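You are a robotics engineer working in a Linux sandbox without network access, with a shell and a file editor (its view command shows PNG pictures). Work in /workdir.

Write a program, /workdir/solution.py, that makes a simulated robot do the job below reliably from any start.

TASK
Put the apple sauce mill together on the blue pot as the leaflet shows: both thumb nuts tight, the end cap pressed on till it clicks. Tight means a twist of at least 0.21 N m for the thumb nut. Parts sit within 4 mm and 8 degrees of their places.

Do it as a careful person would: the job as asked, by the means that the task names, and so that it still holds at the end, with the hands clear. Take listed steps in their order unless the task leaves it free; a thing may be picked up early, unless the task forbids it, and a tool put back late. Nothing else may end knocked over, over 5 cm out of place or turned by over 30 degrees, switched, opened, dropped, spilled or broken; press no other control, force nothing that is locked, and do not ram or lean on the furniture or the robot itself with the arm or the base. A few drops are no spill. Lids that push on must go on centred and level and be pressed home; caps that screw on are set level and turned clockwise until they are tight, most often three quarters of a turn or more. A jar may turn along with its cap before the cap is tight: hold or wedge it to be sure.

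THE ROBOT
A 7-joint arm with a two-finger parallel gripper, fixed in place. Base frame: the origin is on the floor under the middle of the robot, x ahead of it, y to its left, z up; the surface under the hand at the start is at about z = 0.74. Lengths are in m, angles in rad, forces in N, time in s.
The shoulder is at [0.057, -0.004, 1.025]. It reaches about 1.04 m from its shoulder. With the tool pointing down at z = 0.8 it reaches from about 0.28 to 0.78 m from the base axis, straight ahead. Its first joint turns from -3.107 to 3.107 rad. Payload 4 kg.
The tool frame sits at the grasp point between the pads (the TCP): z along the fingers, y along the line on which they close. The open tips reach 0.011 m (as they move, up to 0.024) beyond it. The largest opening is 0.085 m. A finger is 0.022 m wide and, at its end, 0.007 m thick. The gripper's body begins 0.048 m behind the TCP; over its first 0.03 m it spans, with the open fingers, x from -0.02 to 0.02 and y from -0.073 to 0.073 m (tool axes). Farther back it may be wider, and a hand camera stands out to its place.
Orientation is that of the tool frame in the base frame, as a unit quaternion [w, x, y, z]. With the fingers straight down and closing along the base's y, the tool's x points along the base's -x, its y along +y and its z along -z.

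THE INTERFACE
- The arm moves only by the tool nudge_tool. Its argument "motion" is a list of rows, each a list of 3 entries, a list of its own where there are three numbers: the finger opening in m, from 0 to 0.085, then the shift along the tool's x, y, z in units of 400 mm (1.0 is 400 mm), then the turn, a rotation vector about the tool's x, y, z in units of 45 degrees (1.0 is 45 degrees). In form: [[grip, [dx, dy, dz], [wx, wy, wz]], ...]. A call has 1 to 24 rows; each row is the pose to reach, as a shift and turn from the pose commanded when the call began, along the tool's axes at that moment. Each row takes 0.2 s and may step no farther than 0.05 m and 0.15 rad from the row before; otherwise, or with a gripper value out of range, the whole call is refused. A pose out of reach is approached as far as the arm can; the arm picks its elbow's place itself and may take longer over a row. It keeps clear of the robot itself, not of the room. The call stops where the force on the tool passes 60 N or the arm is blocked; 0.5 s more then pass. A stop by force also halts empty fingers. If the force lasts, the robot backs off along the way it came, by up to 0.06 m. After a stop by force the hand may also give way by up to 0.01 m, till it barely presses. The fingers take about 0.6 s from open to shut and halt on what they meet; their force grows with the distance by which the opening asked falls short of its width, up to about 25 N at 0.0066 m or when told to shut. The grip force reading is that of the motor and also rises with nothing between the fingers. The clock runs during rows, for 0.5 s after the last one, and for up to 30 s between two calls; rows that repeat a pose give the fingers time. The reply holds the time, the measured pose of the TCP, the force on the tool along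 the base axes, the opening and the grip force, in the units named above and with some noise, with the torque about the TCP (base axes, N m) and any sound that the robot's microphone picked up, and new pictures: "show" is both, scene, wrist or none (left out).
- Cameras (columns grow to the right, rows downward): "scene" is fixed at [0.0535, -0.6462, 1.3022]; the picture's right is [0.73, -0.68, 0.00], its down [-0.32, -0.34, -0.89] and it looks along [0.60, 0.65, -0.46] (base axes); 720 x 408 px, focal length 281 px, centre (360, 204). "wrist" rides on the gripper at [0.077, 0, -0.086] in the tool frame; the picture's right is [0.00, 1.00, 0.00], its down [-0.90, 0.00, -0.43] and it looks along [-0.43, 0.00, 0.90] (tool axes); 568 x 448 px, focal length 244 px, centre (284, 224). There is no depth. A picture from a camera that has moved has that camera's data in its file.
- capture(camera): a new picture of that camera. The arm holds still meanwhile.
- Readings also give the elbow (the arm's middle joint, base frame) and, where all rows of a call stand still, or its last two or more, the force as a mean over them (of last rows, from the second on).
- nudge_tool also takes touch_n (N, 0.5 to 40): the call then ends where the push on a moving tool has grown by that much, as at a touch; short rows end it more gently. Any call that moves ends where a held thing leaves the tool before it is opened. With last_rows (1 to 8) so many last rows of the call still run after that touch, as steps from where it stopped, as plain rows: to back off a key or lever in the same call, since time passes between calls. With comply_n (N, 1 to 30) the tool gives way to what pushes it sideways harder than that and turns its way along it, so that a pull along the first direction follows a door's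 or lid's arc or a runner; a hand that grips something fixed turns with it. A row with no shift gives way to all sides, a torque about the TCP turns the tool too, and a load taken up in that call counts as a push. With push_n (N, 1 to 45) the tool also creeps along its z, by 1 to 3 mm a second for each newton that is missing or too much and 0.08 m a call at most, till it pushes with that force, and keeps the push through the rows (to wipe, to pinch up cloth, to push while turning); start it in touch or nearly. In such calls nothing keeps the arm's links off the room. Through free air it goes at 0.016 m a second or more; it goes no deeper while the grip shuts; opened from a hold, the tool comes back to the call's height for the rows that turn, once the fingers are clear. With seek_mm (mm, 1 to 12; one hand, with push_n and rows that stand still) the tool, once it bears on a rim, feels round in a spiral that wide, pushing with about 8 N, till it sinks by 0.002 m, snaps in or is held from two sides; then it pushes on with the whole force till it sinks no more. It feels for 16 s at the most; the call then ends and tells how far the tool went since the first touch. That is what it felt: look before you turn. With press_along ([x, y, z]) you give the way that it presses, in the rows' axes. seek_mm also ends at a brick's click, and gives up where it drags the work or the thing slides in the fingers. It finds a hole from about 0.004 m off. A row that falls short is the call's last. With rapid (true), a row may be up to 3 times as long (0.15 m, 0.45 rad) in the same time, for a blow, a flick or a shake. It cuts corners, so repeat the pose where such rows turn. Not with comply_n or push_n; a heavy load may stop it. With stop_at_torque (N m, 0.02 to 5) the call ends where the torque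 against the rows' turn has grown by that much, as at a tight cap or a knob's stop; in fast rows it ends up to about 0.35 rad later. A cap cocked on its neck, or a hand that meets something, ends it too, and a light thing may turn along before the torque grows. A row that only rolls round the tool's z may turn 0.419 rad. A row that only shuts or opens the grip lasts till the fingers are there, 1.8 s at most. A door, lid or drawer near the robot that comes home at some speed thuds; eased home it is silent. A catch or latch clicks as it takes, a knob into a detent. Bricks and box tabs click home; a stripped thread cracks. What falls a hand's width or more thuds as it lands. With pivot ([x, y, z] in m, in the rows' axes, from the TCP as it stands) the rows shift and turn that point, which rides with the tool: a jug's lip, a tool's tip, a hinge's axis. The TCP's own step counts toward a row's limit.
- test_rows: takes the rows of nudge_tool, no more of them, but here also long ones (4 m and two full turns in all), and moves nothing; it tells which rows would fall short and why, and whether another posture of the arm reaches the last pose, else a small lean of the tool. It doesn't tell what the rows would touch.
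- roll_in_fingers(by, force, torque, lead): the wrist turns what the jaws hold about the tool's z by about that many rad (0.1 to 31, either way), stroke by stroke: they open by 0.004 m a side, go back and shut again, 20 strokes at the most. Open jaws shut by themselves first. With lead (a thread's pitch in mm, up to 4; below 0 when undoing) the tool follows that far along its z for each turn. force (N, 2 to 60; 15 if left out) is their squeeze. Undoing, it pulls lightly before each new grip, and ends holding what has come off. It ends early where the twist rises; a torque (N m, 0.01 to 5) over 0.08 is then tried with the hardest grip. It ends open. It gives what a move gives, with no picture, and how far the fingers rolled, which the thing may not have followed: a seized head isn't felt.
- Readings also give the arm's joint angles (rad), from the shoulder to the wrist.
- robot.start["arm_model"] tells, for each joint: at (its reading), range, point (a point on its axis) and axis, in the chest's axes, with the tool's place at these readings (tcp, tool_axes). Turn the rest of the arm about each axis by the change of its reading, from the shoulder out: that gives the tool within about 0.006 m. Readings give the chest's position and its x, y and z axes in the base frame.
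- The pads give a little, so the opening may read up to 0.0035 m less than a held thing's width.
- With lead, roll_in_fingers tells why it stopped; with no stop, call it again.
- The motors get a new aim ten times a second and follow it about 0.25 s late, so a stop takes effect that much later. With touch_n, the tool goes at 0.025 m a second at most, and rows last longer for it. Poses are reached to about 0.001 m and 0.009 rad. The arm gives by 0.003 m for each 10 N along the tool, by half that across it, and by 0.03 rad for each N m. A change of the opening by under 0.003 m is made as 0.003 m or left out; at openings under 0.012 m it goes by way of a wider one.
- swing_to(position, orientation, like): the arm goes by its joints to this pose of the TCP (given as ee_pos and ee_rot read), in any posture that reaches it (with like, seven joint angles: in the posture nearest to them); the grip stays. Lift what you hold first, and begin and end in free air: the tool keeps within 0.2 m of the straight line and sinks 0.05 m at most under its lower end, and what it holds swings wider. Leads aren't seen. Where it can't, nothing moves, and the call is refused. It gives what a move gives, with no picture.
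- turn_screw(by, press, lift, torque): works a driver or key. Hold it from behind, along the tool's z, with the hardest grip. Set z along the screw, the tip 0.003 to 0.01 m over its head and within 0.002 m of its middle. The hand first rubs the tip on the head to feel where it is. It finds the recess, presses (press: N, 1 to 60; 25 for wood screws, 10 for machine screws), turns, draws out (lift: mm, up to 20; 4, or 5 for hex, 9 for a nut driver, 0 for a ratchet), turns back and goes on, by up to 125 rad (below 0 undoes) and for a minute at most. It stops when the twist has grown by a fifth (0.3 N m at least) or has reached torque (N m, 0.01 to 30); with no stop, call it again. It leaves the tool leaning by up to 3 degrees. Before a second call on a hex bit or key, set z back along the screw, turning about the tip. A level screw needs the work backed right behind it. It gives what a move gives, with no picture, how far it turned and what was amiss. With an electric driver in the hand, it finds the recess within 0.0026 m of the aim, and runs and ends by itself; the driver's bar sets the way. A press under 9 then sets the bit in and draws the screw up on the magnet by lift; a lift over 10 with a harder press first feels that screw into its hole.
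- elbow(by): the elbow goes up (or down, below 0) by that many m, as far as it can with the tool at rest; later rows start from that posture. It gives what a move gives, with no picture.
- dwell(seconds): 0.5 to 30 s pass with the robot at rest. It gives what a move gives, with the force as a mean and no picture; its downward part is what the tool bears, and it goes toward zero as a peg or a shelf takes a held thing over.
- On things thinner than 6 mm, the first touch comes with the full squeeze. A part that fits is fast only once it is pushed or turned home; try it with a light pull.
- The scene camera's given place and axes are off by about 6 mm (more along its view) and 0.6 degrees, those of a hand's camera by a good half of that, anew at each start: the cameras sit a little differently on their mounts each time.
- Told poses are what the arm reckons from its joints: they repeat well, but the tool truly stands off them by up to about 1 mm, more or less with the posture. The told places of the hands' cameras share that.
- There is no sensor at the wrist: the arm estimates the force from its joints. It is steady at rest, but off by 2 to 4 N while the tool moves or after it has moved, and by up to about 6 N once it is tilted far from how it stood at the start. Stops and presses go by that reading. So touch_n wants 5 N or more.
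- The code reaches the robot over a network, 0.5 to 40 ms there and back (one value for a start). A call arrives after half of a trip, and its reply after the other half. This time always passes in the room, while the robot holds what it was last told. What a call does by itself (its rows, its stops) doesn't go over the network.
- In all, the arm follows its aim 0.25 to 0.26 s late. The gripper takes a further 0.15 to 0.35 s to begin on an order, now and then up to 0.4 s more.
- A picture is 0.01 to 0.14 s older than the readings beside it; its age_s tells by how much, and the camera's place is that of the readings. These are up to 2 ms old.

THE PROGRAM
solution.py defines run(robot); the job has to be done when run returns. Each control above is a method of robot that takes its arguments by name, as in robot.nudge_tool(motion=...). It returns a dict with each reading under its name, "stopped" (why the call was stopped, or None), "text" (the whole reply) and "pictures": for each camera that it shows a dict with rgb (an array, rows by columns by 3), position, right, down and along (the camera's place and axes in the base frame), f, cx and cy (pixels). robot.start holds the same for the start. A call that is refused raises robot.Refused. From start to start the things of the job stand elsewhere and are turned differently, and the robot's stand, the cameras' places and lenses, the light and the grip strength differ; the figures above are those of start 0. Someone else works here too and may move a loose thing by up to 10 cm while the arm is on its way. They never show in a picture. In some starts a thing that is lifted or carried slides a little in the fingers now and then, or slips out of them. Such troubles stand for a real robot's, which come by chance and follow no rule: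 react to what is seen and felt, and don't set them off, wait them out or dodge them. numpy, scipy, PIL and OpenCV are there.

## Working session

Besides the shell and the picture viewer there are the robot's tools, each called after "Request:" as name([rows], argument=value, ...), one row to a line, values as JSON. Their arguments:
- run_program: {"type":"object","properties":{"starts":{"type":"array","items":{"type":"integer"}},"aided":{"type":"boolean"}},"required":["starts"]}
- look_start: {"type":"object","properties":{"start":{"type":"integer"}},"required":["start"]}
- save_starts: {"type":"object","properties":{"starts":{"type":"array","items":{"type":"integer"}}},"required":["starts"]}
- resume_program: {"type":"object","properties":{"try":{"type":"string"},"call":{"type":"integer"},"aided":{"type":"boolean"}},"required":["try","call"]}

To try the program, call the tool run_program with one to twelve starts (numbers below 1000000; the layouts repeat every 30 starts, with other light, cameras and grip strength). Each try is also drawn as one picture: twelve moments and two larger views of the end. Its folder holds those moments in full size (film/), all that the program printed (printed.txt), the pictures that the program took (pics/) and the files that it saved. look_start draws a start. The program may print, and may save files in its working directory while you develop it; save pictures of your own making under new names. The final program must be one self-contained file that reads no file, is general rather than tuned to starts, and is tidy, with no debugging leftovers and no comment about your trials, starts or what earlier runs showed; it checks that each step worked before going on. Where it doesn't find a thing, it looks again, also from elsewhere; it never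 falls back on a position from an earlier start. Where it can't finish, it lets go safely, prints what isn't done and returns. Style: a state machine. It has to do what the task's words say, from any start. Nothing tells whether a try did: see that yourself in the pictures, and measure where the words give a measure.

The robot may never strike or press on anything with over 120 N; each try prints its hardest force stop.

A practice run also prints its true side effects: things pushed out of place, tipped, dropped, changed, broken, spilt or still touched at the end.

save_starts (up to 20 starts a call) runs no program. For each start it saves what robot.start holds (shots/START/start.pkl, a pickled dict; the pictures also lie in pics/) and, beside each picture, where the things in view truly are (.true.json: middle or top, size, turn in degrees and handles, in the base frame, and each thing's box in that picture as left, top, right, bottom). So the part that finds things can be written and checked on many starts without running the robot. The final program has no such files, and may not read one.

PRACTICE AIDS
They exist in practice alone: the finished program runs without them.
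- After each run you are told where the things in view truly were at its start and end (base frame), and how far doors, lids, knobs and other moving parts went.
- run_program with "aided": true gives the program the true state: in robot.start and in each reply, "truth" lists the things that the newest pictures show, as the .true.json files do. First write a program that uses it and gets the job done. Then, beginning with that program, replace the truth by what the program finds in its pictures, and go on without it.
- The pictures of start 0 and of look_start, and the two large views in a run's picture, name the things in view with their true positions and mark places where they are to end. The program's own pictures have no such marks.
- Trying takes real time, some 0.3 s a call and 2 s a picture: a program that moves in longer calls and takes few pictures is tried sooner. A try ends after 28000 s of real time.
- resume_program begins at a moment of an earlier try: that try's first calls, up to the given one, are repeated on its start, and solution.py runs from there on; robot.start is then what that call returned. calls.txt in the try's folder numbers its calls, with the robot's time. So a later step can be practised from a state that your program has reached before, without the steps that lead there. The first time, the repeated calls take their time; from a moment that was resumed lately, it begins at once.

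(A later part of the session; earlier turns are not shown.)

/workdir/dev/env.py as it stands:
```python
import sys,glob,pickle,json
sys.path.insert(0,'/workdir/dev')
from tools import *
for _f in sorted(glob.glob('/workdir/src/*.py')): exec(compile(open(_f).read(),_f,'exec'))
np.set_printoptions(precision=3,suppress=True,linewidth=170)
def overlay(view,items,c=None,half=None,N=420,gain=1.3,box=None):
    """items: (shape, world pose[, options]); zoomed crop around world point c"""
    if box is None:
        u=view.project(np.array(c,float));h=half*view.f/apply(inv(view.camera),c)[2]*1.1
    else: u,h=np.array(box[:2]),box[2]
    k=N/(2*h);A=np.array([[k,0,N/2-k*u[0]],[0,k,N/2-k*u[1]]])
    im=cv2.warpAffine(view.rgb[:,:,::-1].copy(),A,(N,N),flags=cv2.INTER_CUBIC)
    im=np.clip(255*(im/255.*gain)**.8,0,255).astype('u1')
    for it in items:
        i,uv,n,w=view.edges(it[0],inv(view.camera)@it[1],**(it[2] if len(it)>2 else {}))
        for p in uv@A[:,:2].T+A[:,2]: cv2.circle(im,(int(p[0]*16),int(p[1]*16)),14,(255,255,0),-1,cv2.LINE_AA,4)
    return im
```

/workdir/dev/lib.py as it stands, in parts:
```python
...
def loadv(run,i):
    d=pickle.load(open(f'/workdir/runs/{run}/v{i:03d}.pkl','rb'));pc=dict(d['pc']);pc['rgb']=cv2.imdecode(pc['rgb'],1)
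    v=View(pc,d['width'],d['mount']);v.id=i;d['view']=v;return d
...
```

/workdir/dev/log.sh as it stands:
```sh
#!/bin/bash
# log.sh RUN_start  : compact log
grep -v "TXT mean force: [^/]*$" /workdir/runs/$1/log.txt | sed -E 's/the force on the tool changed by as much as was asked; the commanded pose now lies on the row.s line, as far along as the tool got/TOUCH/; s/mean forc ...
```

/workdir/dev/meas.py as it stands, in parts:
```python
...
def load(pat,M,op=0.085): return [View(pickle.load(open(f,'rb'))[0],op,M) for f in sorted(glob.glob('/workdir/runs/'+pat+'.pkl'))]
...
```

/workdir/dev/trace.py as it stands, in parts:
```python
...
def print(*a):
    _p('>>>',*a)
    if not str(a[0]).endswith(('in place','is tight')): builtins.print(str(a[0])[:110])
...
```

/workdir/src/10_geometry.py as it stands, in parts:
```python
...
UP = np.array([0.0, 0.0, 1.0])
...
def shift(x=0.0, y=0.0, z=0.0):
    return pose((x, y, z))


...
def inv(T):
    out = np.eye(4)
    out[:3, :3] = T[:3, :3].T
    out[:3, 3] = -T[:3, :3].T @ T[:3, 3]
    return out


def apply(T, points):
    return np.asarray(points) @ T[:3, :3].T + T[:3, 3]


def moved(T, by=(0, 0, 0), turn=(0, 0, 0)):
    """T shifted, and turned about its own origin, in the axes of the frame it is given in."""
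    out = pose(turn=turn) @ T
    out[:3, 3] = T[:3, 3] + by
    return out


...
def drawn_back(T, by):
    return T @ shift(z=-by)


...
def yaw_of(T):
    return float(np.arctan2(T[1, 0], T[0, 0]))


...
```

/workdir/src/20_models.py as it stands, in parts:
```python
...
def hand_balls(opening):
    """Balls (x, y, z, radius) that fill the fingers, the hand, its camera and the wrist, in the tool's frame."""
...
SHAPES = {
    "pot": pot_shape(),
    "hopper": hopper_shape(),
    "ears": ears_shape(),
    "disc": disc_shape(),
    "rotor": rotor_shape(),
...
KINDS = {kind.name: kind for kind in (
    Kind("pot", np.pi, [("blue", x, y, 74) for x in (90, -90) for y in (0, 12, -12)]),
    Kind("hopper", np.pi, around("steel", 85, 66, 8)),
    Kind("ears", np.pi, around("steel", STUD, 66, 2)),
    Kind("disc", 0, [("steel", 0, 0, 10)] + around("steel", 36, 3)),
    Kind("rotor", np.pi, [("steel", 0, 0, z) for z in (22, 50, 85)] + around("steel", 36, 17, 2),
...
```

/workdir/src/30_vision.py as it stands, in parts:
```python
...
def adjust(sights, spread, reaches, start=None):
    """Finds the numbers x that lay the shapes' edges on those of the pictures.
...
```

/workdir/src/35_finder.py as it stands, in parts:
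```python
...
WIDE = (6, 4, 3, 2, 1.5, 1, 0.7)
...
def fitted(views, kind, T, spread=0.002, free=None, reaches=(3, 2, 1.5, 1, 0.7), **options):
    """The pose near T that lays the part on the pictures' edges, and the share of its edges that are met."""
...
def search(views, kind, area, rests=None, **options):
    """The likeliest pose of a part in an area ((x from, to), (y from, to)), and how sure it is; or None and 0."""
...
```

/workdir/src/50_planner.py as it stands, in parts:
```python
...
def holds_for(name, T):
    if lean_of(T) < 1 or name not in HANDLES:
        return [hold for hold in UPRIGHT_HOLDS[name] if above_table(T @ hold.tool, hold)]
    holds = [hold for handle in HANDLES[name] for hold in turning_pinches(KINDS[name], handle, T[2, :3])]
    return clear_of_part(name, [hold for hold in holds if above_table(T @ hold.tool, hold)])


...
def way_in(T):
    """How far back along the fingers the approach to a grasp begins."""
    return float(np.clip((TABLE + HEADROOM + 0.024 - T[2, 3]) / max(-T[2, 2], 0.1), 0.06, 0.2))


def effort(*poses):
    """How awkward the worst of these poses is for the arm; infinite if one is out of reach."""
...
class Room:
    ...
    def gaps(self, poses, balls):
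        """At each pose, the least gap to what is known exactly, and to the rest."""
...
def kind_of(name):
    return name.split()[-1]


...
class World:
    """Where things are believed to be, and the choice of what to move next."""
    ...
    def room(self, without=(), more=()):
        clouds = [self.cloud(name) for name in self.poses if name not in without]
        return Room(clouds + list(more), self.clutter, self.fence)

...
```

View /workdir/pics/a.png

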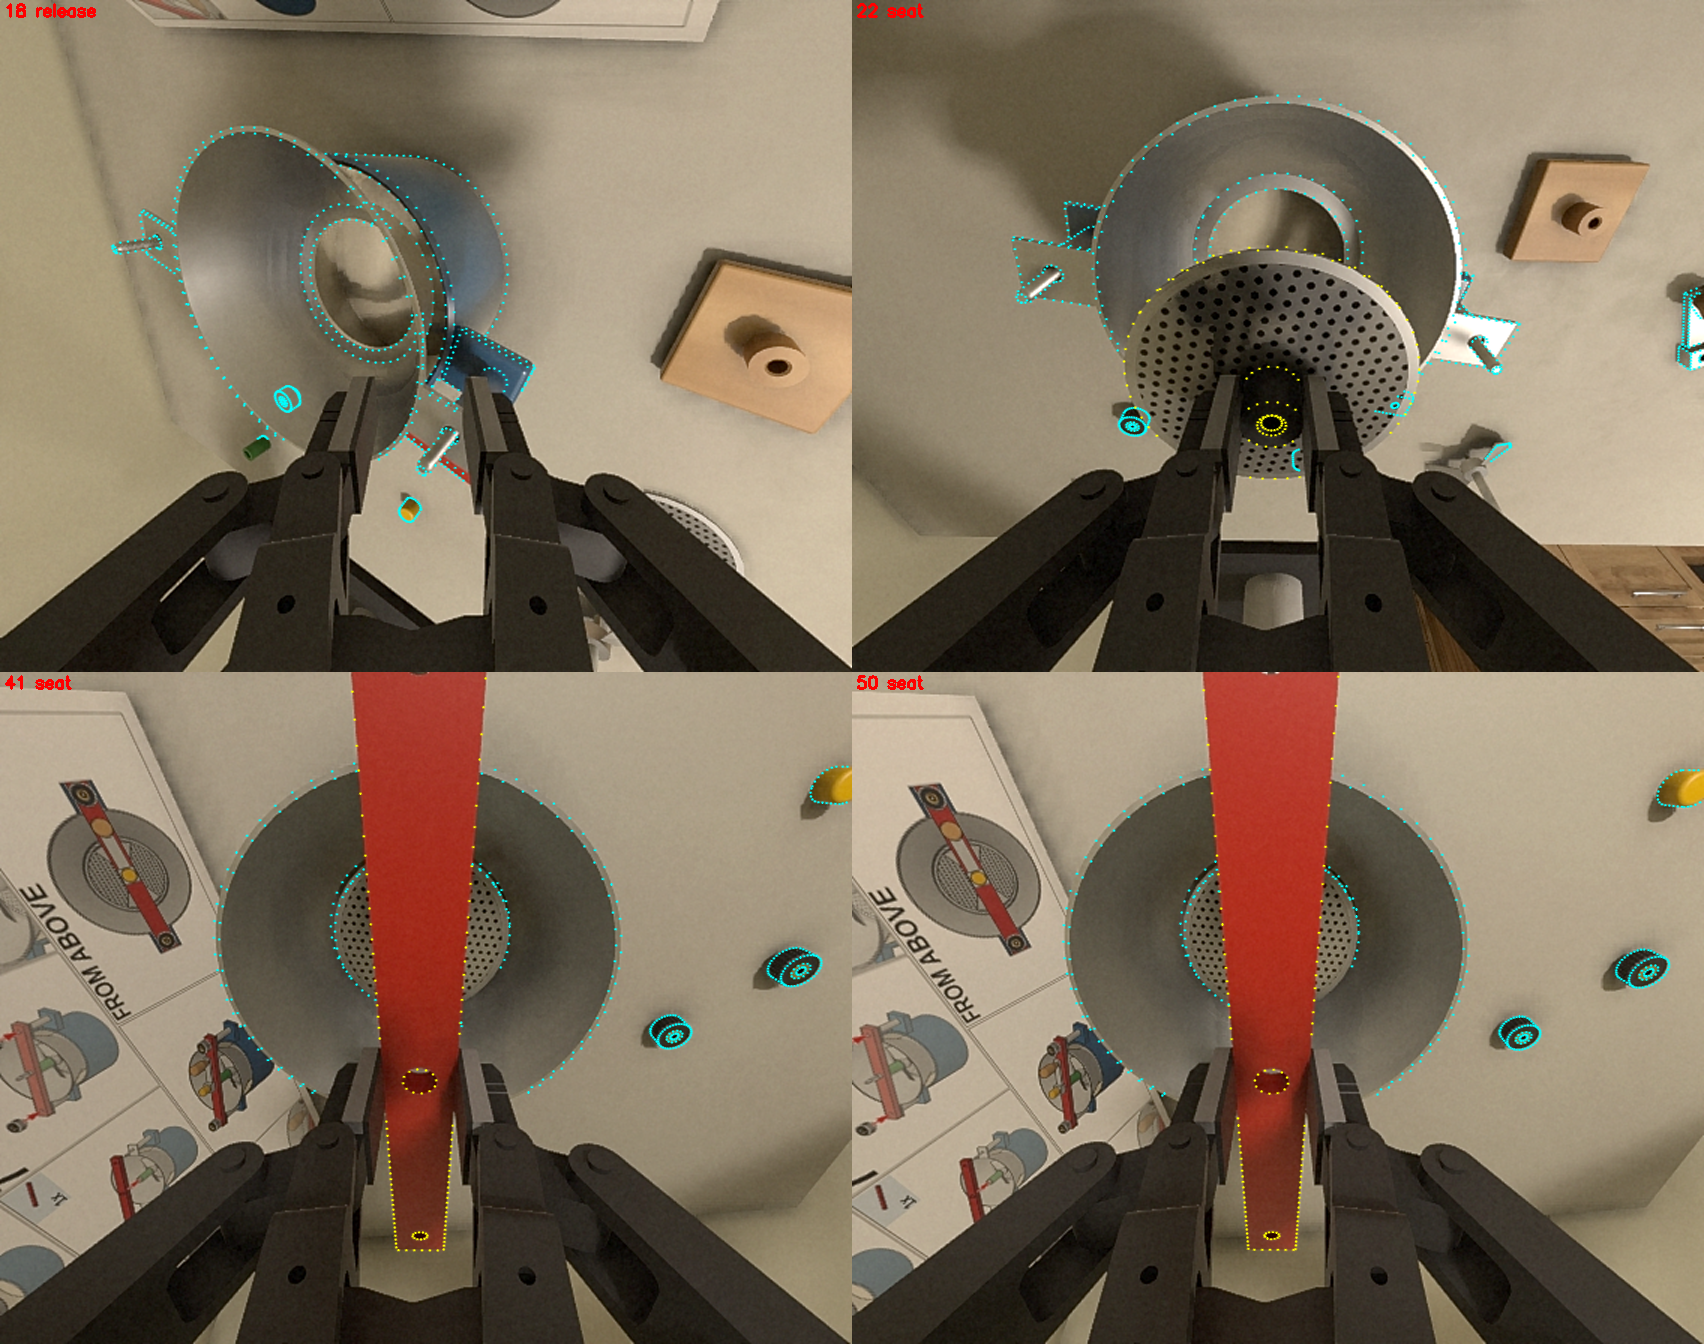

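```bash
cd /workdir && cat > dev/st.py <<'EOF'
import sys,glob,re,collections
S=collections.defaultdict(list)
for f in sorted(sum([glob.glob(f'/workdir/runs/{r}_start*/log.txt') for r in sys.argv[1:]],[])):
    cur=None;L=[]
    for l in open(f):
        m=re.search(r'MOVE (\w+) (.*?) pitch',l)
        if m:
            if cur and L: S[cur].append((f.split('/')[-2],L))
            cur=m.group(2).split()[-1] if m.group(1)=='fit' else None;L=[]
        m=re.search(r'lowered \[(.*)\] (\w+)',l)
        if m and cur: L.append(round(float(m.group(1).split()[2])))
        if 'RECOVER' in l:
            if cur and L: S[cur].append((f.split('/')[-2],L))
            cur=None
    if cur and L: S[cur].append((f.split('/')[-2],L))
for k,v in S.items():
    print(k,len(v),'first time',sum(len(L)==1 for _,L in v),'heights',collections.Counter(L[-1] for _,L in v).most_common())
    for n,L in v:
        if len(L)>1: print('    ',n,L)
EOF
python dev/st.py 023 024 025; python - <<'EOF'
import json
d=json.load(open('/workdir/shots/3/pics/000_wrist.true.json'));print(str(d)[:700])
EOF
```

```text
hopper 30 first time 29 heights [(-1, 19), (0, 6), (-2, 4), (24, 1)]
     024_start20 [24, 24, 24, 24, 23, 25, 24, 24]
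disc 29 first time 29 heights [(0, 28), (1, 1)]
rotor 28 first time 28 heights [(0, 19), (-1, 9)]
sleeve 27 first time 26 heights [(0, 17), (-1, 6), (1, 3), (-2, 1)]
     023_start8 [78, 60, 55, 50, 47, 1]
bar 27 first time 22 heights [(-1, 13), (0, 8), (-2, 4), (21, 1), (36, 1)]
     025_start24 [21, 21, 21, 21, 21, 21, 21, 22, 21, 14, 21, 21]
     025_start24 [21, 21, 21, 22, 21, 21, 21, 14, 36]
     025_start25 [11, -1]
     025_start28 [15, 0]
     025_start29 [15, 20, 0]
nut 47 first time 43 heights [(0, 23), (-1, 20), (1, 3), (-2, 1)]
     024_start21 [4, -1]
     025_start26 [4, 4, 0]
     025_start27 [4, 0]
     025_start29 [6, 6, 5, 5, 6, 0]
crank 24 first time 22 heights [(1, 11), (0, 8), (2, 3), (-5, 1), (-3, 1)]
     023_start10 [-7, -7, -7, -6, -7, -7, -7, -5]
     024_start13 [23, 1]
cap 22 first time 21 heights [(2, 10), (3, 6), (1, 3), (4, 2), (0, 1)]
     024_start21 [10, 10, 0]
{'time_s': 0.0, 'things': [{'name': 'mill pot', 'centre': [0.697, 0.047, 0.813], 'size': [0.238, 0.156, 0.147], 'yaw': -91.0, 'tilt': 0, 'foot_top_z': [0.74, 0.887], 'box': [198, 243, 332, 332]}, {'name': 'mill hopper', 'centre': [0.781, 0.427, 0.773], 'size': [0.238, 0.174, 0.066], 'yaw': 11.0, 'tilt': 0, 'foot_top_z': [0.74, 0.806], 'box': [423, 279, 501, 344]}, {'name': 'sieve disc', 'centre': [0.471, -0.168, 0.75], 'size': [0.102, 0.102, 0.02], 'yaw': -87.0, 'tilt': 0, 'foot_top_z': [0.74, 0.76], 'box': [110, 136, 172, 196]}, {'name': 'mill rotor', 'centre': [0.726, -0.241, 0.781], 'size': [0.094, 0.048, 0.095], 'yaw': -157.0, 'tilt': 32, 'foot_top_z': [0.718, 0.844], 'box': [100, 268, 1
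```

```bash
cd /workdir && dev/log.sh 025_start4 200 | grep -n "nut\|>>>\|mill v" | sed -n 1,200p | grep -v "mill v.*share 0.[4-9]" | head -70
```

```text
10:[50 #31] search nut 0.72 [839.2 311. 740. ] lean 0 yaw 0
11:[50 #31] search nut 0.72 [592.9 464.8 740. ] lean 0 yaw 0
18:[50 #31] found {'pot': [709, 231, 740], 'hopper': [723, 510, 740], 'bar': [513, 282, 740], 'sleeve': [486, 526, 740], 'cap': [604, -11, 740], 'first nut': [839, 311, 740], 'second nut': [593, 465, 740
40:[129 #67] >>> the hopper is in place
63:[189 #109] >>> the disc is in place
76:[219 #130] >>> the rotor is in place
89:[249 #151] >>> the sleeve is in place
102:[278 #172] >>> the bar is in place
103:[278 #172] MOVE fit first nut pitch 24 cost 0.8 lean 0>0 from [839.2 311. 740. ] to [691.5 102.9 881. ]
104:[278 #172] APPROACH first nut
105:[289 #177] conf nut v 50 [0.2 0.4 0. 0. 0. 0. ] sure 0.59
106:[291 #179] conf nut v 51 [0.2 -0.7 0. 0. 0. 0. ] sure 0.00
107:[291 #179] >>> approach: the first nut is not where it was
112:[320 #200] conf nut v 57 [-0.1 0.1 0. 0. 0. 0. ] sure 0.68
114:[320 #200] search nut 0.24 [205.6 198.5 740. ] lean 0 yaw 0
115:[320 #200] search nut 0.24 [205.6 198.5 740. ] lean 0 yaw 0
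116:[320 #200] search nut 0.46 [198. 194.6 753.4] lean 90 yaw 176
117:[320 #200] search nut 0.20 [204.4 198.6 757.8] lean 180 yaw 0
118:[320 #200] search nut 0.28 [612.7 -489.4 744.9] lean 41 yaw -88
119:[320 #200] search nut 0.54 [215.6 193.2 768.4] lean 90 yaw -9
120:[320 #200] found {'pot': [679, 206, 740], 'cap': [604, -11, 740], 'second nut': [593, 465, 740], 'crank': [600, -183, 740], 'first nut': [216, 193, 768, 90]} cpu 5
122:[342 #209] conf nut v 60 [0.3 1.5 1.1 -3.5 0.1 -3.2] sure 0.04
123:[342 #209] search nut 0.09 [198.2 177.1 740. ] lean 0 yaw 0
124:[342 #209] search nut 0.20 [183.8 180.6 753.4] lean 90 yaw 149
125:[342 #209] search nut 0.08 [198.6 177.5 757.8] lean 180 yaw 0
126:[342 #209] search nut 0.10 [196.4 215.7 744.9] lean 41 yaw 61
127:[342 #209] search nut 0.24 [196.3 173.2 770.5] lean 90 yaw -23
131:[367 #227] conf nut v 66 [0. -0. 0. 0. 0. 0.] sure 0.70
133:[367 #227] search nut 0.20 [544.3 -152.7 740. ] lean 0 yaw 0
134:[367 #227] search nut 0.20 [544.3 -152.7 740. ] lean 0 yaw 0
135:[367 #227] search nut 0.44 [286. -168.4 753.4] lean 90 yaw -19
136:[367 #227] search nut 0.22 [824.1 -393.7 757.8] lean 180 yaw 0
137:[367 #227] search nut 0.28 [612.2 -490. 744.9] lean 41 yaw -85
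138:[367 #227] search nut 0.35 [613.7 -480.3 762.6] lean 58 yaw -73
141:[401 #251] conf nut v 74 [-0. 0. 0. 0. 0. 0.] sure 0.75
143:[401 #251] search nut 0.52 [783.3 289.2 740. ] lean 0 yaw 0
144:[401 #251] found {'pot': [679, 206, 740], 'cap': [604, -11, 740], 'second nut': [593, 465, 740], 'crank': [600, -183, 740], 'first nut': [783, 289, 740]} cpu 9
146:[401 #251] >>> no way to take the first nut
150:[428 #269] conf nut v 80 [-0.6 -0.2 0. 0. 0. 0. ] sure 0.00
151:[428 #269] conf nut v 80 [0. -0.1 0. 0. 0. 0. ] sure 0.69
153:[428 #269] search nut 0.18 [545.7 -156.1 740. ] lean 0 yaw 0
154:[428 #269] search nut 0.18 [545.7 -156.1 740. ] lean 0 yaw 0
155:[428 #269] search nut 0.43 [287. -169.3 753.4] lean 90 yaw -18
156:[428 #269] search nut 0.19 [823. -393.1 757.8] lean 180 yaw 0
157:[428 #269] search nut 0.28 [613.6 -489.7 744.9] lean 41 yaw -85
158:[428 #269] search nut 0.44 [721.8 -476. 758.7] lean 60 yaw -79
161:[463 #293] conf nut v 88 [-0. 0. 0. 0. 0. 0.] sure 0.75
163:[463 #293] search nut 0.54 [783.1 289.1 740. ] lean 0 yaw 0
164:[463 #293] found {'pot': [680, 206, 740], 'cap': [604, -11, 740], 'second nut': [593, 465, 740], 'crank': [600, -183, 740], 'first nut': [783, 289, 740]} cpu 10
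165:[463 #293] >>> no way to take the first nut
169:[490 #311] conf nut v 94 [-1. 0.4 0. 0. 0. 0. ] sure 0.00
170:[490 #311] conf nut v 94 [-0.1 -0. 0. 0. 0. 0. ] sure 0.70
172:[490 #311] search nut 0.19 [848.4 -465.3 740. ] lean 0 yaw 0
173:[490 #311] search nut 0.19 [848.4 -465.3 740. ] lean 0 yaw 0
174:[490 #311] search nut 0.43 [284.9 -168.1 753.4] lean 90 yaw -19
175:[490 #311] search nut 0.21 [823.8 -393.6 757.8] lean 180 yaw 0
176:[490 #311] search nut 0.29 [851. -425.6 744.9] lean 41 yaw -102
177:[490 #311] search nut 0.32 [617.2 -480.2 761. ] lean 60 yaw -72
180:[523 #335] conf nut v 102 [-0.1 0. 0. 0. 0. 0. ] sure 0.75
182:[523 #335] search nut 0.53 [783. 289.5 740. ] lean 0 yaw 0
183:[523 #335] found {'pot': [679, 207, 740], 'cap': [604, -11, 740], 'second nut': [593, 465, 740], 'crank': [600, -183, 740], 'first nut': [783, 289, 740]} cpu 10
184:[523 #335] >>> no way to take the first nut
188:[550 #353] conf nut v 108 [-0.8 -0.2 0. 0. 0. 0. ] sure 0.00
189:[550 #353] conf nut v 108 [0.1 0. 0. 0. 0. 0. ] sure 0.69
191:[550 #353] search nut 0.19 [542.7 -154.5 740. ] lean 0 yaw 0
192:[550 #353] search nut 0.19 [542.7 -154.5 740. ] lean 0 yaw 0
193:[550 #353] search nut 0.42 [286.1 -168.9 753.4] lean 90 yaw -18
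194:[550 #353] search nut 0.20 [850. -470.5 757.8] lean 180 yaw 0
195:[550 #353] search nut 0.23 [848.6 -425.5 744.9] lean 41 yaw -96
196:[550 #353] search nut 0.37 [731. -485. 754.4] lean 64 yaw -122
```

```bash
cd /workdir && ls runs/025_start4/world* | head -20; cat dev/data.py; cat dev/p2.py; grep -A3 "DRAG" runs/02[345]_start*/log.txt | grep TXT | head -20
```

```text
runs/025_start4/world010.pk
runs/025_start4/world057.pk
runs/025_start4/world074.pk
runs/025_start4/world088.pk
runs/025_start4/world102.pk
runs/025_start4/world116.pk
runs/025_start4/world130.pk
runs/025_start4/world144.pk
runs/025_start4/world158.pk
runs/025_start4/world172.pk
runs/025_start4/world186.pk
runs/025_start4/world210.pk
exec(open('/workdir/dev/env.py').read())
import os,time
NAMES={'mill pot':'pot','mill hopper':'hopper','sieve disc':'disc','mill rotor':'rotor','spacer sleeve':'sleeve','bridge bar':'bar','mill crank':'crank','thumb nut':'nut','end cap':'cap'}
def raw(s): return [pickle.load(open(f,'rb')) for f in sorted(glob.glob(f'/workdir/runs/01[789]_start{s}/*.pkl'))]
def truth_of(R):
    T={}
    for d in R:
        for t in d['truth']: T[(t['name'],tuple(np.round(t['centre'],2)))]=t
    return list(T.values())
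def tpose(t):
    T=pose(t['centre'][:2]+[t['foot_top_z'][0]],(0,0,np.radians(t['yaw'])))
    return T@shift(-.032) if t['name']=='mill crank' else T
def bright(rgb): return np.clip(255*(rgb[:,:,::-1]/255.*1.2)**.8,0,255).astype('u1').copy()
# planning for fallen parts
__name__='x'
exec(open('/workdir/dev/p1.py').read())
rnd=np.random.default_rng(int(sys.argv[2]) if len(sys.argv)>2 else 0)
for s in eval(sys.argv[1]):
  for name,rests in (('rotor',[2]),('sleeve',[1]),('first nut',[1,2,3]),('crank',[1,3]),('cap',[1,2])):
    for r in rests:
        w=world(s);k=KINDS[kind_of(name)]
        if not w.pot_in_reach(w.poses['pot'],.004):
            w.poses['pot']=moved(w.poses['pot'],unit((SHOULDER-w.poses['pot'][:3,3])*[1,1,0])*.06)
        for n in STEPS[:STEPS.index(name)]: w.poses[n]=w.seat(n);w.fitted.append(n)
        for _ in range(50):
            T=pose(w.poses[name][:3,3]*[1,1,0]+np.r_[rnd.normal(0,.02,2),0])@rot_z(rnd.uniform(0,6.3))@k.rests[r]
            R=w.room([name]);c=w.cloud(name,T)
            if min(R.parts.query(c)[0].min(),R.clutter.query(c)[0].min())>.002: break
        w.poses[name]=T;o=[];t0=time.time()
        for i in range(5):
            m=w.next_move()
            if m is None: o.append('STUCK r%.2f'%radius(w.poses[name][:3,3]));break
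            o.append('%s%s p%.0f l%.0f c%.1f'%(m.purpose[0],'' if m.name==name else ' '+m.name,np.degrees(m.hold.pitch),np.degrees(lean_of(m.goal)),m.cost))
            w.poses[m.name]=m.goal;w.parked.add(m.name)
            if kind_of(m.name)=='crank' and .5<lean_of(m.goal)<1.1: w.poses[m.name]=pose(m.goal[:3,3]*[1,1,0]+TABLE*UP)
            if m.purpose=='fit': break
        print(s,name,r,'; '.join(o),'%.0fs'%(time.time()-t0),flush=True)
runs/023_start0/log.txt-[ 160 #81]   TXT mean force: [3.69, 1.38, -2.33] | z809.0 F [ 3.3  0.3 -2.5] w4.9
runs/023_start0/log.txt-[ 162 #82]   TXT mean force: [-0.12, -1.86, -1.32] | z808.9 F [-0.6 -1.9 -1.3] w30.0
runs/023_start0/log.txt-[ 163 #83]   TXT mean force: [1.17, -1.18, -2.1] | z868.1 F [ 1.6 -1.4 -2.4] w30.0
runs/023_start2/log.txt-[ 118 #46]   TXT mean force: [4.19, 5.25, 0.27] | z810.4 F [3.  5.  0.4] w5.1
runs/023_start2/log.txt-[ 120 #47]   TXT mean force: [-0.82, 0.79, 0.33] | z810.4 F [-0.9  0.4  0.3] w30.1
runs/023_start4/log.txt-[  98 #43]   TXT mean force: [3.73, 4.81, -1.55] | z810.4 F [ 3.1  4.3 -1.4] w5.5
runs/023_start4/log.txt-[ 100 #44]   TXT mean force: [-0.94, -0.1, -1.54] | z810.4 F [-0.9 -0.2 -1.4] w30.0
runs/023_start5/log.txt-[ 104 #45]   TXT mean force: [4.95, 5.43, -0.1] | z808.4 F [ 4.3  5.1 -0.1] w5.0
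runs/023_start5/log.txt-[ 106 #46]   TXT mean force: [0.97, 1.01, -0.18] | z808.4 F [ 1.   0.4 -0.2] w30.0
runs/023_start6/log.txt-[ 132 #62]   TXT mean force: [2.13, 6.18, -0.51] | z806.8 F [ 1.7  5.3 -0.4] w7.3
runs/023_start6/log.txt-[ 134 #63]   TXT mean force: [0.21, 0.91, -0.47] | z806.9 F [ 0.   0.7 -0.4] w30.0
runs/024_start14/log.txt-[ 117 #47]   TXT mean force: [9.11, 3.7, -0.87] | z810.4 F [ 9.3  3.7 -1.1] w5.6
runs/024_start14/log.txt-[ 119 #48]   TXT mean force: [2.89, 0.68, -0.92] | z810.4 F [ 2.7  0.6 -1.1] w29.9
runs/024_start16/log.txt-[ 116 #46]   TXT mean force: [3.76, 6.8, 0.35] | z808.9 F [2.8 6.2 0.4] w7.1
runs/024_start16/log.txt-[ 117 #47]   TXT mean force: [1.23, 1.7, 0.57] | z808.9 F [1.  1.6 0.6] w30.0
runs/024_start17/log.txt-[ 119 #47]   TXT mean force: [6.8, 1.46, -0.32] | z810.5 F [ 6.3  0.9 -0.6] w5.8
runs/024_start17/log.txt-[ 121 #48]   TXT mean force: [1.12, -1.6, -0.48] | z810.5 F [ 0.9 -1.7 -0.5] w30.1
runs/024_start18/log.txt-[ 118 #46]   TXT mean force: [4.92, 6.56, -2.42] | z809.2 F [ 4.3  5.8 -2.6] w4.9
runs/024_start18/log.txt-[ 120 #47]   TXT mean force: [0.95, 1.72, -2.19] | z809.2 F [ 1.1  1.3 -1.9] w30.0
runs/024_start19/log.txt-[ 101 #45]   TXT mean force: [6.72, 5.42, 0.61] | z809.2 F [5.4 5.6 0.9] w4.8
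```

```bash
cd /workdir && export OMP_NUM_THREADS=1 && cat > dev/g1.py <<'EOF'
exec(open('/workdir/dev/lib.py').read())
def joint(views,P,names,zs,own,cover=None):
    tri=np.vstack([apply(P[n],SHAPES[kind_of(n)].triangles) for n in names]+([] if cover is None else [cover]))
    def placed(x):
        ch=moved(P['pot'],x[:3],x[3]*UP)@inv(P['pot'])
        return [ch@moved(P[n],(*o[:2],0),o[2]*UP) for n,o in zip(names,np.r_[0,0,0,x[4:]].reshape(-1,3))]
    def sights(x): return [(v,SHAPES[kind_of(n)],inv(v.camera)@T,dict(cover=tri)) for v in views for n,T in zip(names,placed(x))]
    x,sh,se=adjust(sights,[.0008,.0008,zs,.004]+[own,own,.005]*(len(names)-1),WIDE[1:])
    return x*1e3,sh,se*1e3
for run in sorted(glob.glob('/workdir/runs/02[45]_start*')):
    run=run.split('/')[-1]
    for i in range(11,60):
        if not os.path.exists(f'/workdir/runs/{run}/v{i:03d}.pkl'): break
        d=pickle.load(open(f'/workdir/runs/{run}/v{i:03d}.pkl','rb'))
        if d['state']=='release' and d['move'][0]=='hopper':
            d=loadv(run,i);P=dict(d['poses']);P['hopper']=P['pot']@shift(z=.059)
            a=joint([d['view']],P,['pot','hopper'],.001,.001)
            T,s=fitted([d['view']],KINDS['hopper'],P['hopper'],.0015,(1,1,0,0,0,1),WIDE)
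            o=''
            for k in range(i+1,i+8):
                e=pickle.load(open(f'/workdir/runs/{run}/v{k:03d}.pkl','rb'))
                if e['state']=='seat':
                    e=loadv(run,k);Q=dict(e['poses']);Q['hopper']=Q['pot']@shift(z=.059)
                    b=joint([e['view']],Q,['pot','hopper'],.001,.001,apply(e['tool']@e['held'],SHAPES['disc'].triangles));o='| seat %s %s %.2f'%(b[0][:3].round(1),b[0][4:6].round(1),b[1]);break
            print(run,i,'alone',((T-P['hopper'])[:2,3]*1e3).round(1),'joint',a[0][:3].round(1),a[0][4:6].round(1),'%.2f'%a[1],o)
            break
EOF
python dev/g1.py
```

```text
024_start12 29 alone [ 1.1 -0.4] joint [-0.1  0.6 -0.8] [ 1.1 -0.4] 0.67 | seat [ 0.   0.2 -0.7] [ 0.8 -0.9] 0.78
024_start13 29 alone [ 0.6 -0.2] joint [-0.3 -0.1 -0.4] [0.7 0.4] 0.50 
024_start14 26 alone [ 0.2 -0. ] joint [ 0.3  0.4 -0.4] [-0.  -0.2] 0.61 
024_start15 18 alone [0.7 0.7] joint [ 0.1  0.2 -0.1] [0.6 0.6] 0.64 
024_start16 21 alone [ 0.2 -0.8] joint [-0.2  0.4 -0.7] [ 0.8 -0.5] 0.63 | seat [-0.1 -0.4 -1. ] [ 0.8 -0.6] 0.79
024_start17 29 alone [-0.2  0.9] joint [-0.  -0.2 -1.3] [0.4 0.5] 0.69 | seat [-0.4  0.  -1.1] [0.4 1. ] 0.78
024_start18 21 alone [-0.   1.1] joint [ 0.5 -0.5 -1.1] [0.7 0.8] 0.66 
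024_start19 29 alone [0.5 0.1] joint [ 0.6 -0.3 -0.8] [0.9 0.2] 0.62 | seat [ 0.4 -0.1 -1.5] [0.4 0.3] 0.67
024_start21 31 alone [-0.5  0.8] joint [-0.2 -0.2 -1.2] [0.2 0.4] 0.66 | seat [-0.  -0.1 -0.8] [0.  0.4] 0.72
025_start19 20 alone [-0.6  0.2] joint [ 0.2 -0.  -0.5] [-0.1  0.1] 0.60 
025_start20 18 alone [0.2 0.7] joint [-0.1 -0.3 -1.5] [0.7 0.4] 0.65 | seat [ 0.3  0.3 -1.5] [0.  0.9] 0.75
025_start22 21 alone [ 0.2 -0.7] joint [-0.2  0.2 -0.7] [ 0.7 -0.3] 0.62 | seat [-0.4 -0.2 -0.8] [-0.  -0.3] 0.72
025_start24 18 alone [ 0.7 -2. ] joint [ 0.1  0.5 -1.1] [ 0.4 -0.2] 0.59 | seat [-0.1 -0.3 -1.1] [ 0.5 -0.2] 0.80
025_start25 18 alone [-0.4 -0.1] joint [-0.3  0.5 -0.9] [-0.1 -0.1] 0.53 | seat [-0.5 -0.4 -0.8] [-0.4 -0.6] 0.78
025_start26 18 alone [-0.  -1.5] joint [-0.4  0.1 -1. ] [ 0.7 -0.2] 0.66 | seat [ 0.1  0.1 -0.9] [ 0.3 -0.8] 0.77
025_start27 18 alone [-0.3 -0.2] joint [ 0.   0.1 -0.5] [-0.1  0.3] 0.64 
025_start28 26 alone [ 0.6 -0.9] joint [-0.1  0.2 -0.4] [ 0.8 -0.8] 0.61 | seat [-0.  -0.3 -0.7] [ 0.5 -0.9] 0.72
025_start29 21 alone [-0.2 -1.1] joint [-0.3  0.3 -0.9] [0.6 0.1] 0.63 | seat [ 0.   0.1 -0.7] [ 0.1 -0.2] 0.77
025_start4 20 alone [ 0.2 -0.1] joint [ 0.2  0.7 -1. ] [-0.1  0. ] 0.67 
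```

```bash
cd /workdir && dev/log.sh 025_start24 190 | grep -v "search\|conf \|SURVEY\|EXAMINE" | sed -n 150,215p;  dev/log.sh 025_start4 200 | tail -12
```

```text
[370 #245] RECOVER 
[374 #248] SET_DOWN 
[374 #249] held v 69 [-0.7 0.1 1.6 0. 0.1 0. ] share 0.91 w24.1
[380 #251] TXT stopped in row 10: TOUCH | z766.9 F [0.7 1.1 1.2] w24.1
[380 #251] lowered [0.7 -0.4 -1.3] stop
[383 #254] MOVE fit bar pitch 0 cost 0.7 lean 0>0 from [498. -12.9 740. ] to [649. 9.1 865. ]
[383 #254] APPROACH bar
[401 #263] held v 73 [0.1 0.1 0.4 0. -0.2 -0.3] share 0.90 w24.1
[407 #267] held v 74 [0.1 0.1 3.1 0. -0.2 -0.1] share 0.81 w24.1
[407 #267] mill v 74 [0.4 -0.1 -0. ] share 0.17
[407 #267] >>> seat: the mill is not where it was
[407 #267] RECOVER 
[411 #269] SET_DOWN 
[411 #270] held v 75 [0.1 0.1 6.3 -0. -0.3 -0. ] share 0.89 w24.1
[416 #272] TXT stopped in row 10: TOUCH | z770.9 F [1. 0.2 0.9] w24.1
[416 #272] lowered [0.4 0.3 -0.8] stop
[418 #275] MOVE fit bar pitch 0 cost 0.7 lean 0>0 from [498.6 -12.7 740. ] to [649. 9.1 865. ]
[418 #275] APPROACH bar
[430 #284] held v 79 [-0.1 0.1 0.7 0. 0.1 -0.1] share 0.89 w24.1
[435 #288] held v 80 [-0.2 0.1 2.2 -0. 0. -0.1] share 0.81 w24.1
[435 #288] mill v 80 [0.3 0.2 -0. ] share 0.17
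[435 #288] >>> seat: the mill is not where it was
[435 #288] RECOVER 
[439 #290] SET_DOWN 
[439 #291] held v 81 [-0.2 0.1 4.7 -0. -0.1 -0. ] share 0.89 w24.1
[444 #293] TXT stopped in row 9: TOUCH | z769.6 F [0.6 -0.4 2.7] w24.1
[444 #293] lowered [0.3 -0.1 -0.5] stop
[447 #296] MOVE fit bar pitch 0 cost 0.7 lean 0>0 from [498.9 -12.2 740. ] to [649. 9.1 865. ]
[447 #296] APPROACH bar
[458 #305] held v 85 [-0.2 0.1 0.8 0. -0.1 -0.1] share 0.89 w24.1
[463 #309] held v 86 [-0.2 0.1 0.8 0. -0.1 -0.1] share 0.81 w24.1
[463 #309] mill v 86 [0.3 -0.3 -0. ] share 0.17
[463 #309] >>> seat: the mill is not where it was
[463 #309] RECOVER 
[467 #311] SET_DOWN 
[467 #312] held v 87 [-0.2 0.1 0.9 -0. -0.1 -0.1] share 0.90 w24.1
[472 #314] TXT stopped in row 10: TOUCH | z765.6 F [0.3 0.3 2.1] w24.1
[472 #314] lowered [0.7 -0.4 -0.7] stop
[475 #317] MOVE fit bar pitch 0 cost 0.7 lean 0>0 from [499.5 -12.5 740. ] to [649. 9.1 865. ]
[475 #317] APPROACH bar
[486 #327] held v 91 [0.3 0.1 0.5 0. -0.2 -0.1] share 0.89 w24.1
[492 #331] held v 92 [0.2 0.1 0.6 -0. -0.2 -0.1] share 0.81 w24.1
[492 #331] mill v 92 [-0.3 0.4 0. ] share 0.17
[492 #331] >>> seat: the mill is not where it was
[492 #331] RECOVER 
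[492 #331] GIVE_UP 
[492 #331] >>> not done: fit the bar, fit the first nut, fit the second nut, fit the crank, fit the cap
[495 #332] TXT stopped in row 11: TOUCH | z927.3 F [0.7 0.2 2. ] w24.1
[495 #332] lowered [0.8 1.3 36.4] stop
[975 #641] >>> survey: the mill is not to be seen
[975 #641] RECOVER 
[975 #641] SURVEY 
[1006 #659] mill v 210 [0.1 -1. 0. ] share 0.29
[1006 #659] search hopper 0.46 [679.6 206.4 797.5] lean 0 yaw -84
[1006 #659] mill v 210 [-0.3 -1.1 -0.2] share 0.30
[1006 #659] >>> survey: the mill is not to be seen
[1006 #659] RECOVER 
[1006 #659] SURVEY 
[1006 #659] found {'pot': [680, 207, 740, 10], 'cap': [604, -11, 740], 'second nut': [593, 465, 740], 'crank': [600, -183, 740], 'first nut': [783, 289, 740]} cpu 0
[1006 #659] GIVE_UP 
[1006 #659] >>> not done: fit the first nut, fit the second nut, fit the crank, fit the cap
```

```bash
cd /workdir && export OMP_NUM_THREADS=1 && cat dev/p1.py; cat > /tmp/t.py <<'EOF'
exec(open('/workdir/dev/lib.py').read())
w=World(np.eye(4));w.__dict__.update(pickle.load(open('/workdir/runs/025_start4/world074.pk','rb')))
n='first nut';T=w.poses[n];R=w.room([n]);print(w.fence)
for h in holds_for('nut',T):
    A=T@h.tool
    e=effort(A,drawn_back(A,way_in(A)))
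    if np.isfinite(e):
        way=[drawn_back(A,s) for s in (0,.008,.02,.035,.055,.08,way_in(A))]
        a,b=R.gaps(way,hand_balls(h.opening))
        if a.min()>-.012: print('pitch %.0f head %.0f e %.1f'%(np.degrees(h.pitch),np.degrees(yaw_of(A)),e),a*1e3,b.min()*1e3)
EOF
python /tmp/t.py
```

```text
import time;t0=time.time()
exec(open('/workdir/dev/data.py').read())
print('load %.1f'%(time.time()-t0),{k:len(v) for k,v in UPRIGHT_HOLDS.items()})
def world(s):
    W=pickle.load(open(f'/workdir/dev/W{s}.pk','rb'));w=World(np.eye(4));w.clutter=W.pop('clutter')
    w.poses={{'nut':'first nut','nut2':'second nut'}.get(k,k):v for k,v in W.items()}
    if s==25: w.poses['rotor']=[tpose(t) for t in truth_of(raw(25)) if t['name']=='mill rotor'][0];w.clutter=w.clutter[cKDTree(w.cloud('rotor')).query(w.clutter)[0]>.004]
    w.mark_out();return w
if __name__=='__main__':
 for s in eval(sys.argv[1]):
    w=world(s);cur=tool_at((.6,0,1),0);o=[];t0=time.time()
    for i in range(20):
        if not w.pending(): break
        m=w.next_move()
        if m is None: o.append('STUCK '+w.pending()[0]);break
        d=' %.0fmm'%(distance(m.goal,w.poses['pot'])*1e3) if m.purpose=='drag' else ''
        if m.purpose!='fit' or m.cost>1.8 or abs(m.hold.pitch)>.3: o.append('%s%s %s p%.0f c%.1f'%('' if m.purpose=='fit' else m.purpose.upper()+' ',m.name,d,np.degrees(m.hold.pitch),m.cost))
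        k=kind_of(m.name);A=w.poses[m.name]@m.hold.tool;B=m.goal@m.hold.tool
        if w.room().route(cur,joints_for(cur,np.zeros(7)),drawn_back(A,way_in(A)),hand_balls(m.hold.opening)) is None: o.append('NOROUTE1 '+m.name)
        if k!='pot':
            e=SEATS[k][1]*MM if m.purpose=='fit' else .02
            if w.room([m.name]).route(drawn_back(A,.04),joints_for(A),lifted(B,e+.012),np.vstack([hand_balls(m.hold.width),load_balls(k,inv(m.hold.tool))])) is None: o.append('NOROUTE2 '+m.name)
        cur=drawn_back(B,.06)
        w.poses[m.name]=m.goal
        if m.purpose=='fit': w.fitted.append(m.name)
        else: w.parked.add(m.name)
    print(s,'; '.join(o),'%.0fs'%(time.time()-t0),flush=True)
(np.float64(0.8826644499525591), np.float64(0.6410221686391575))
```

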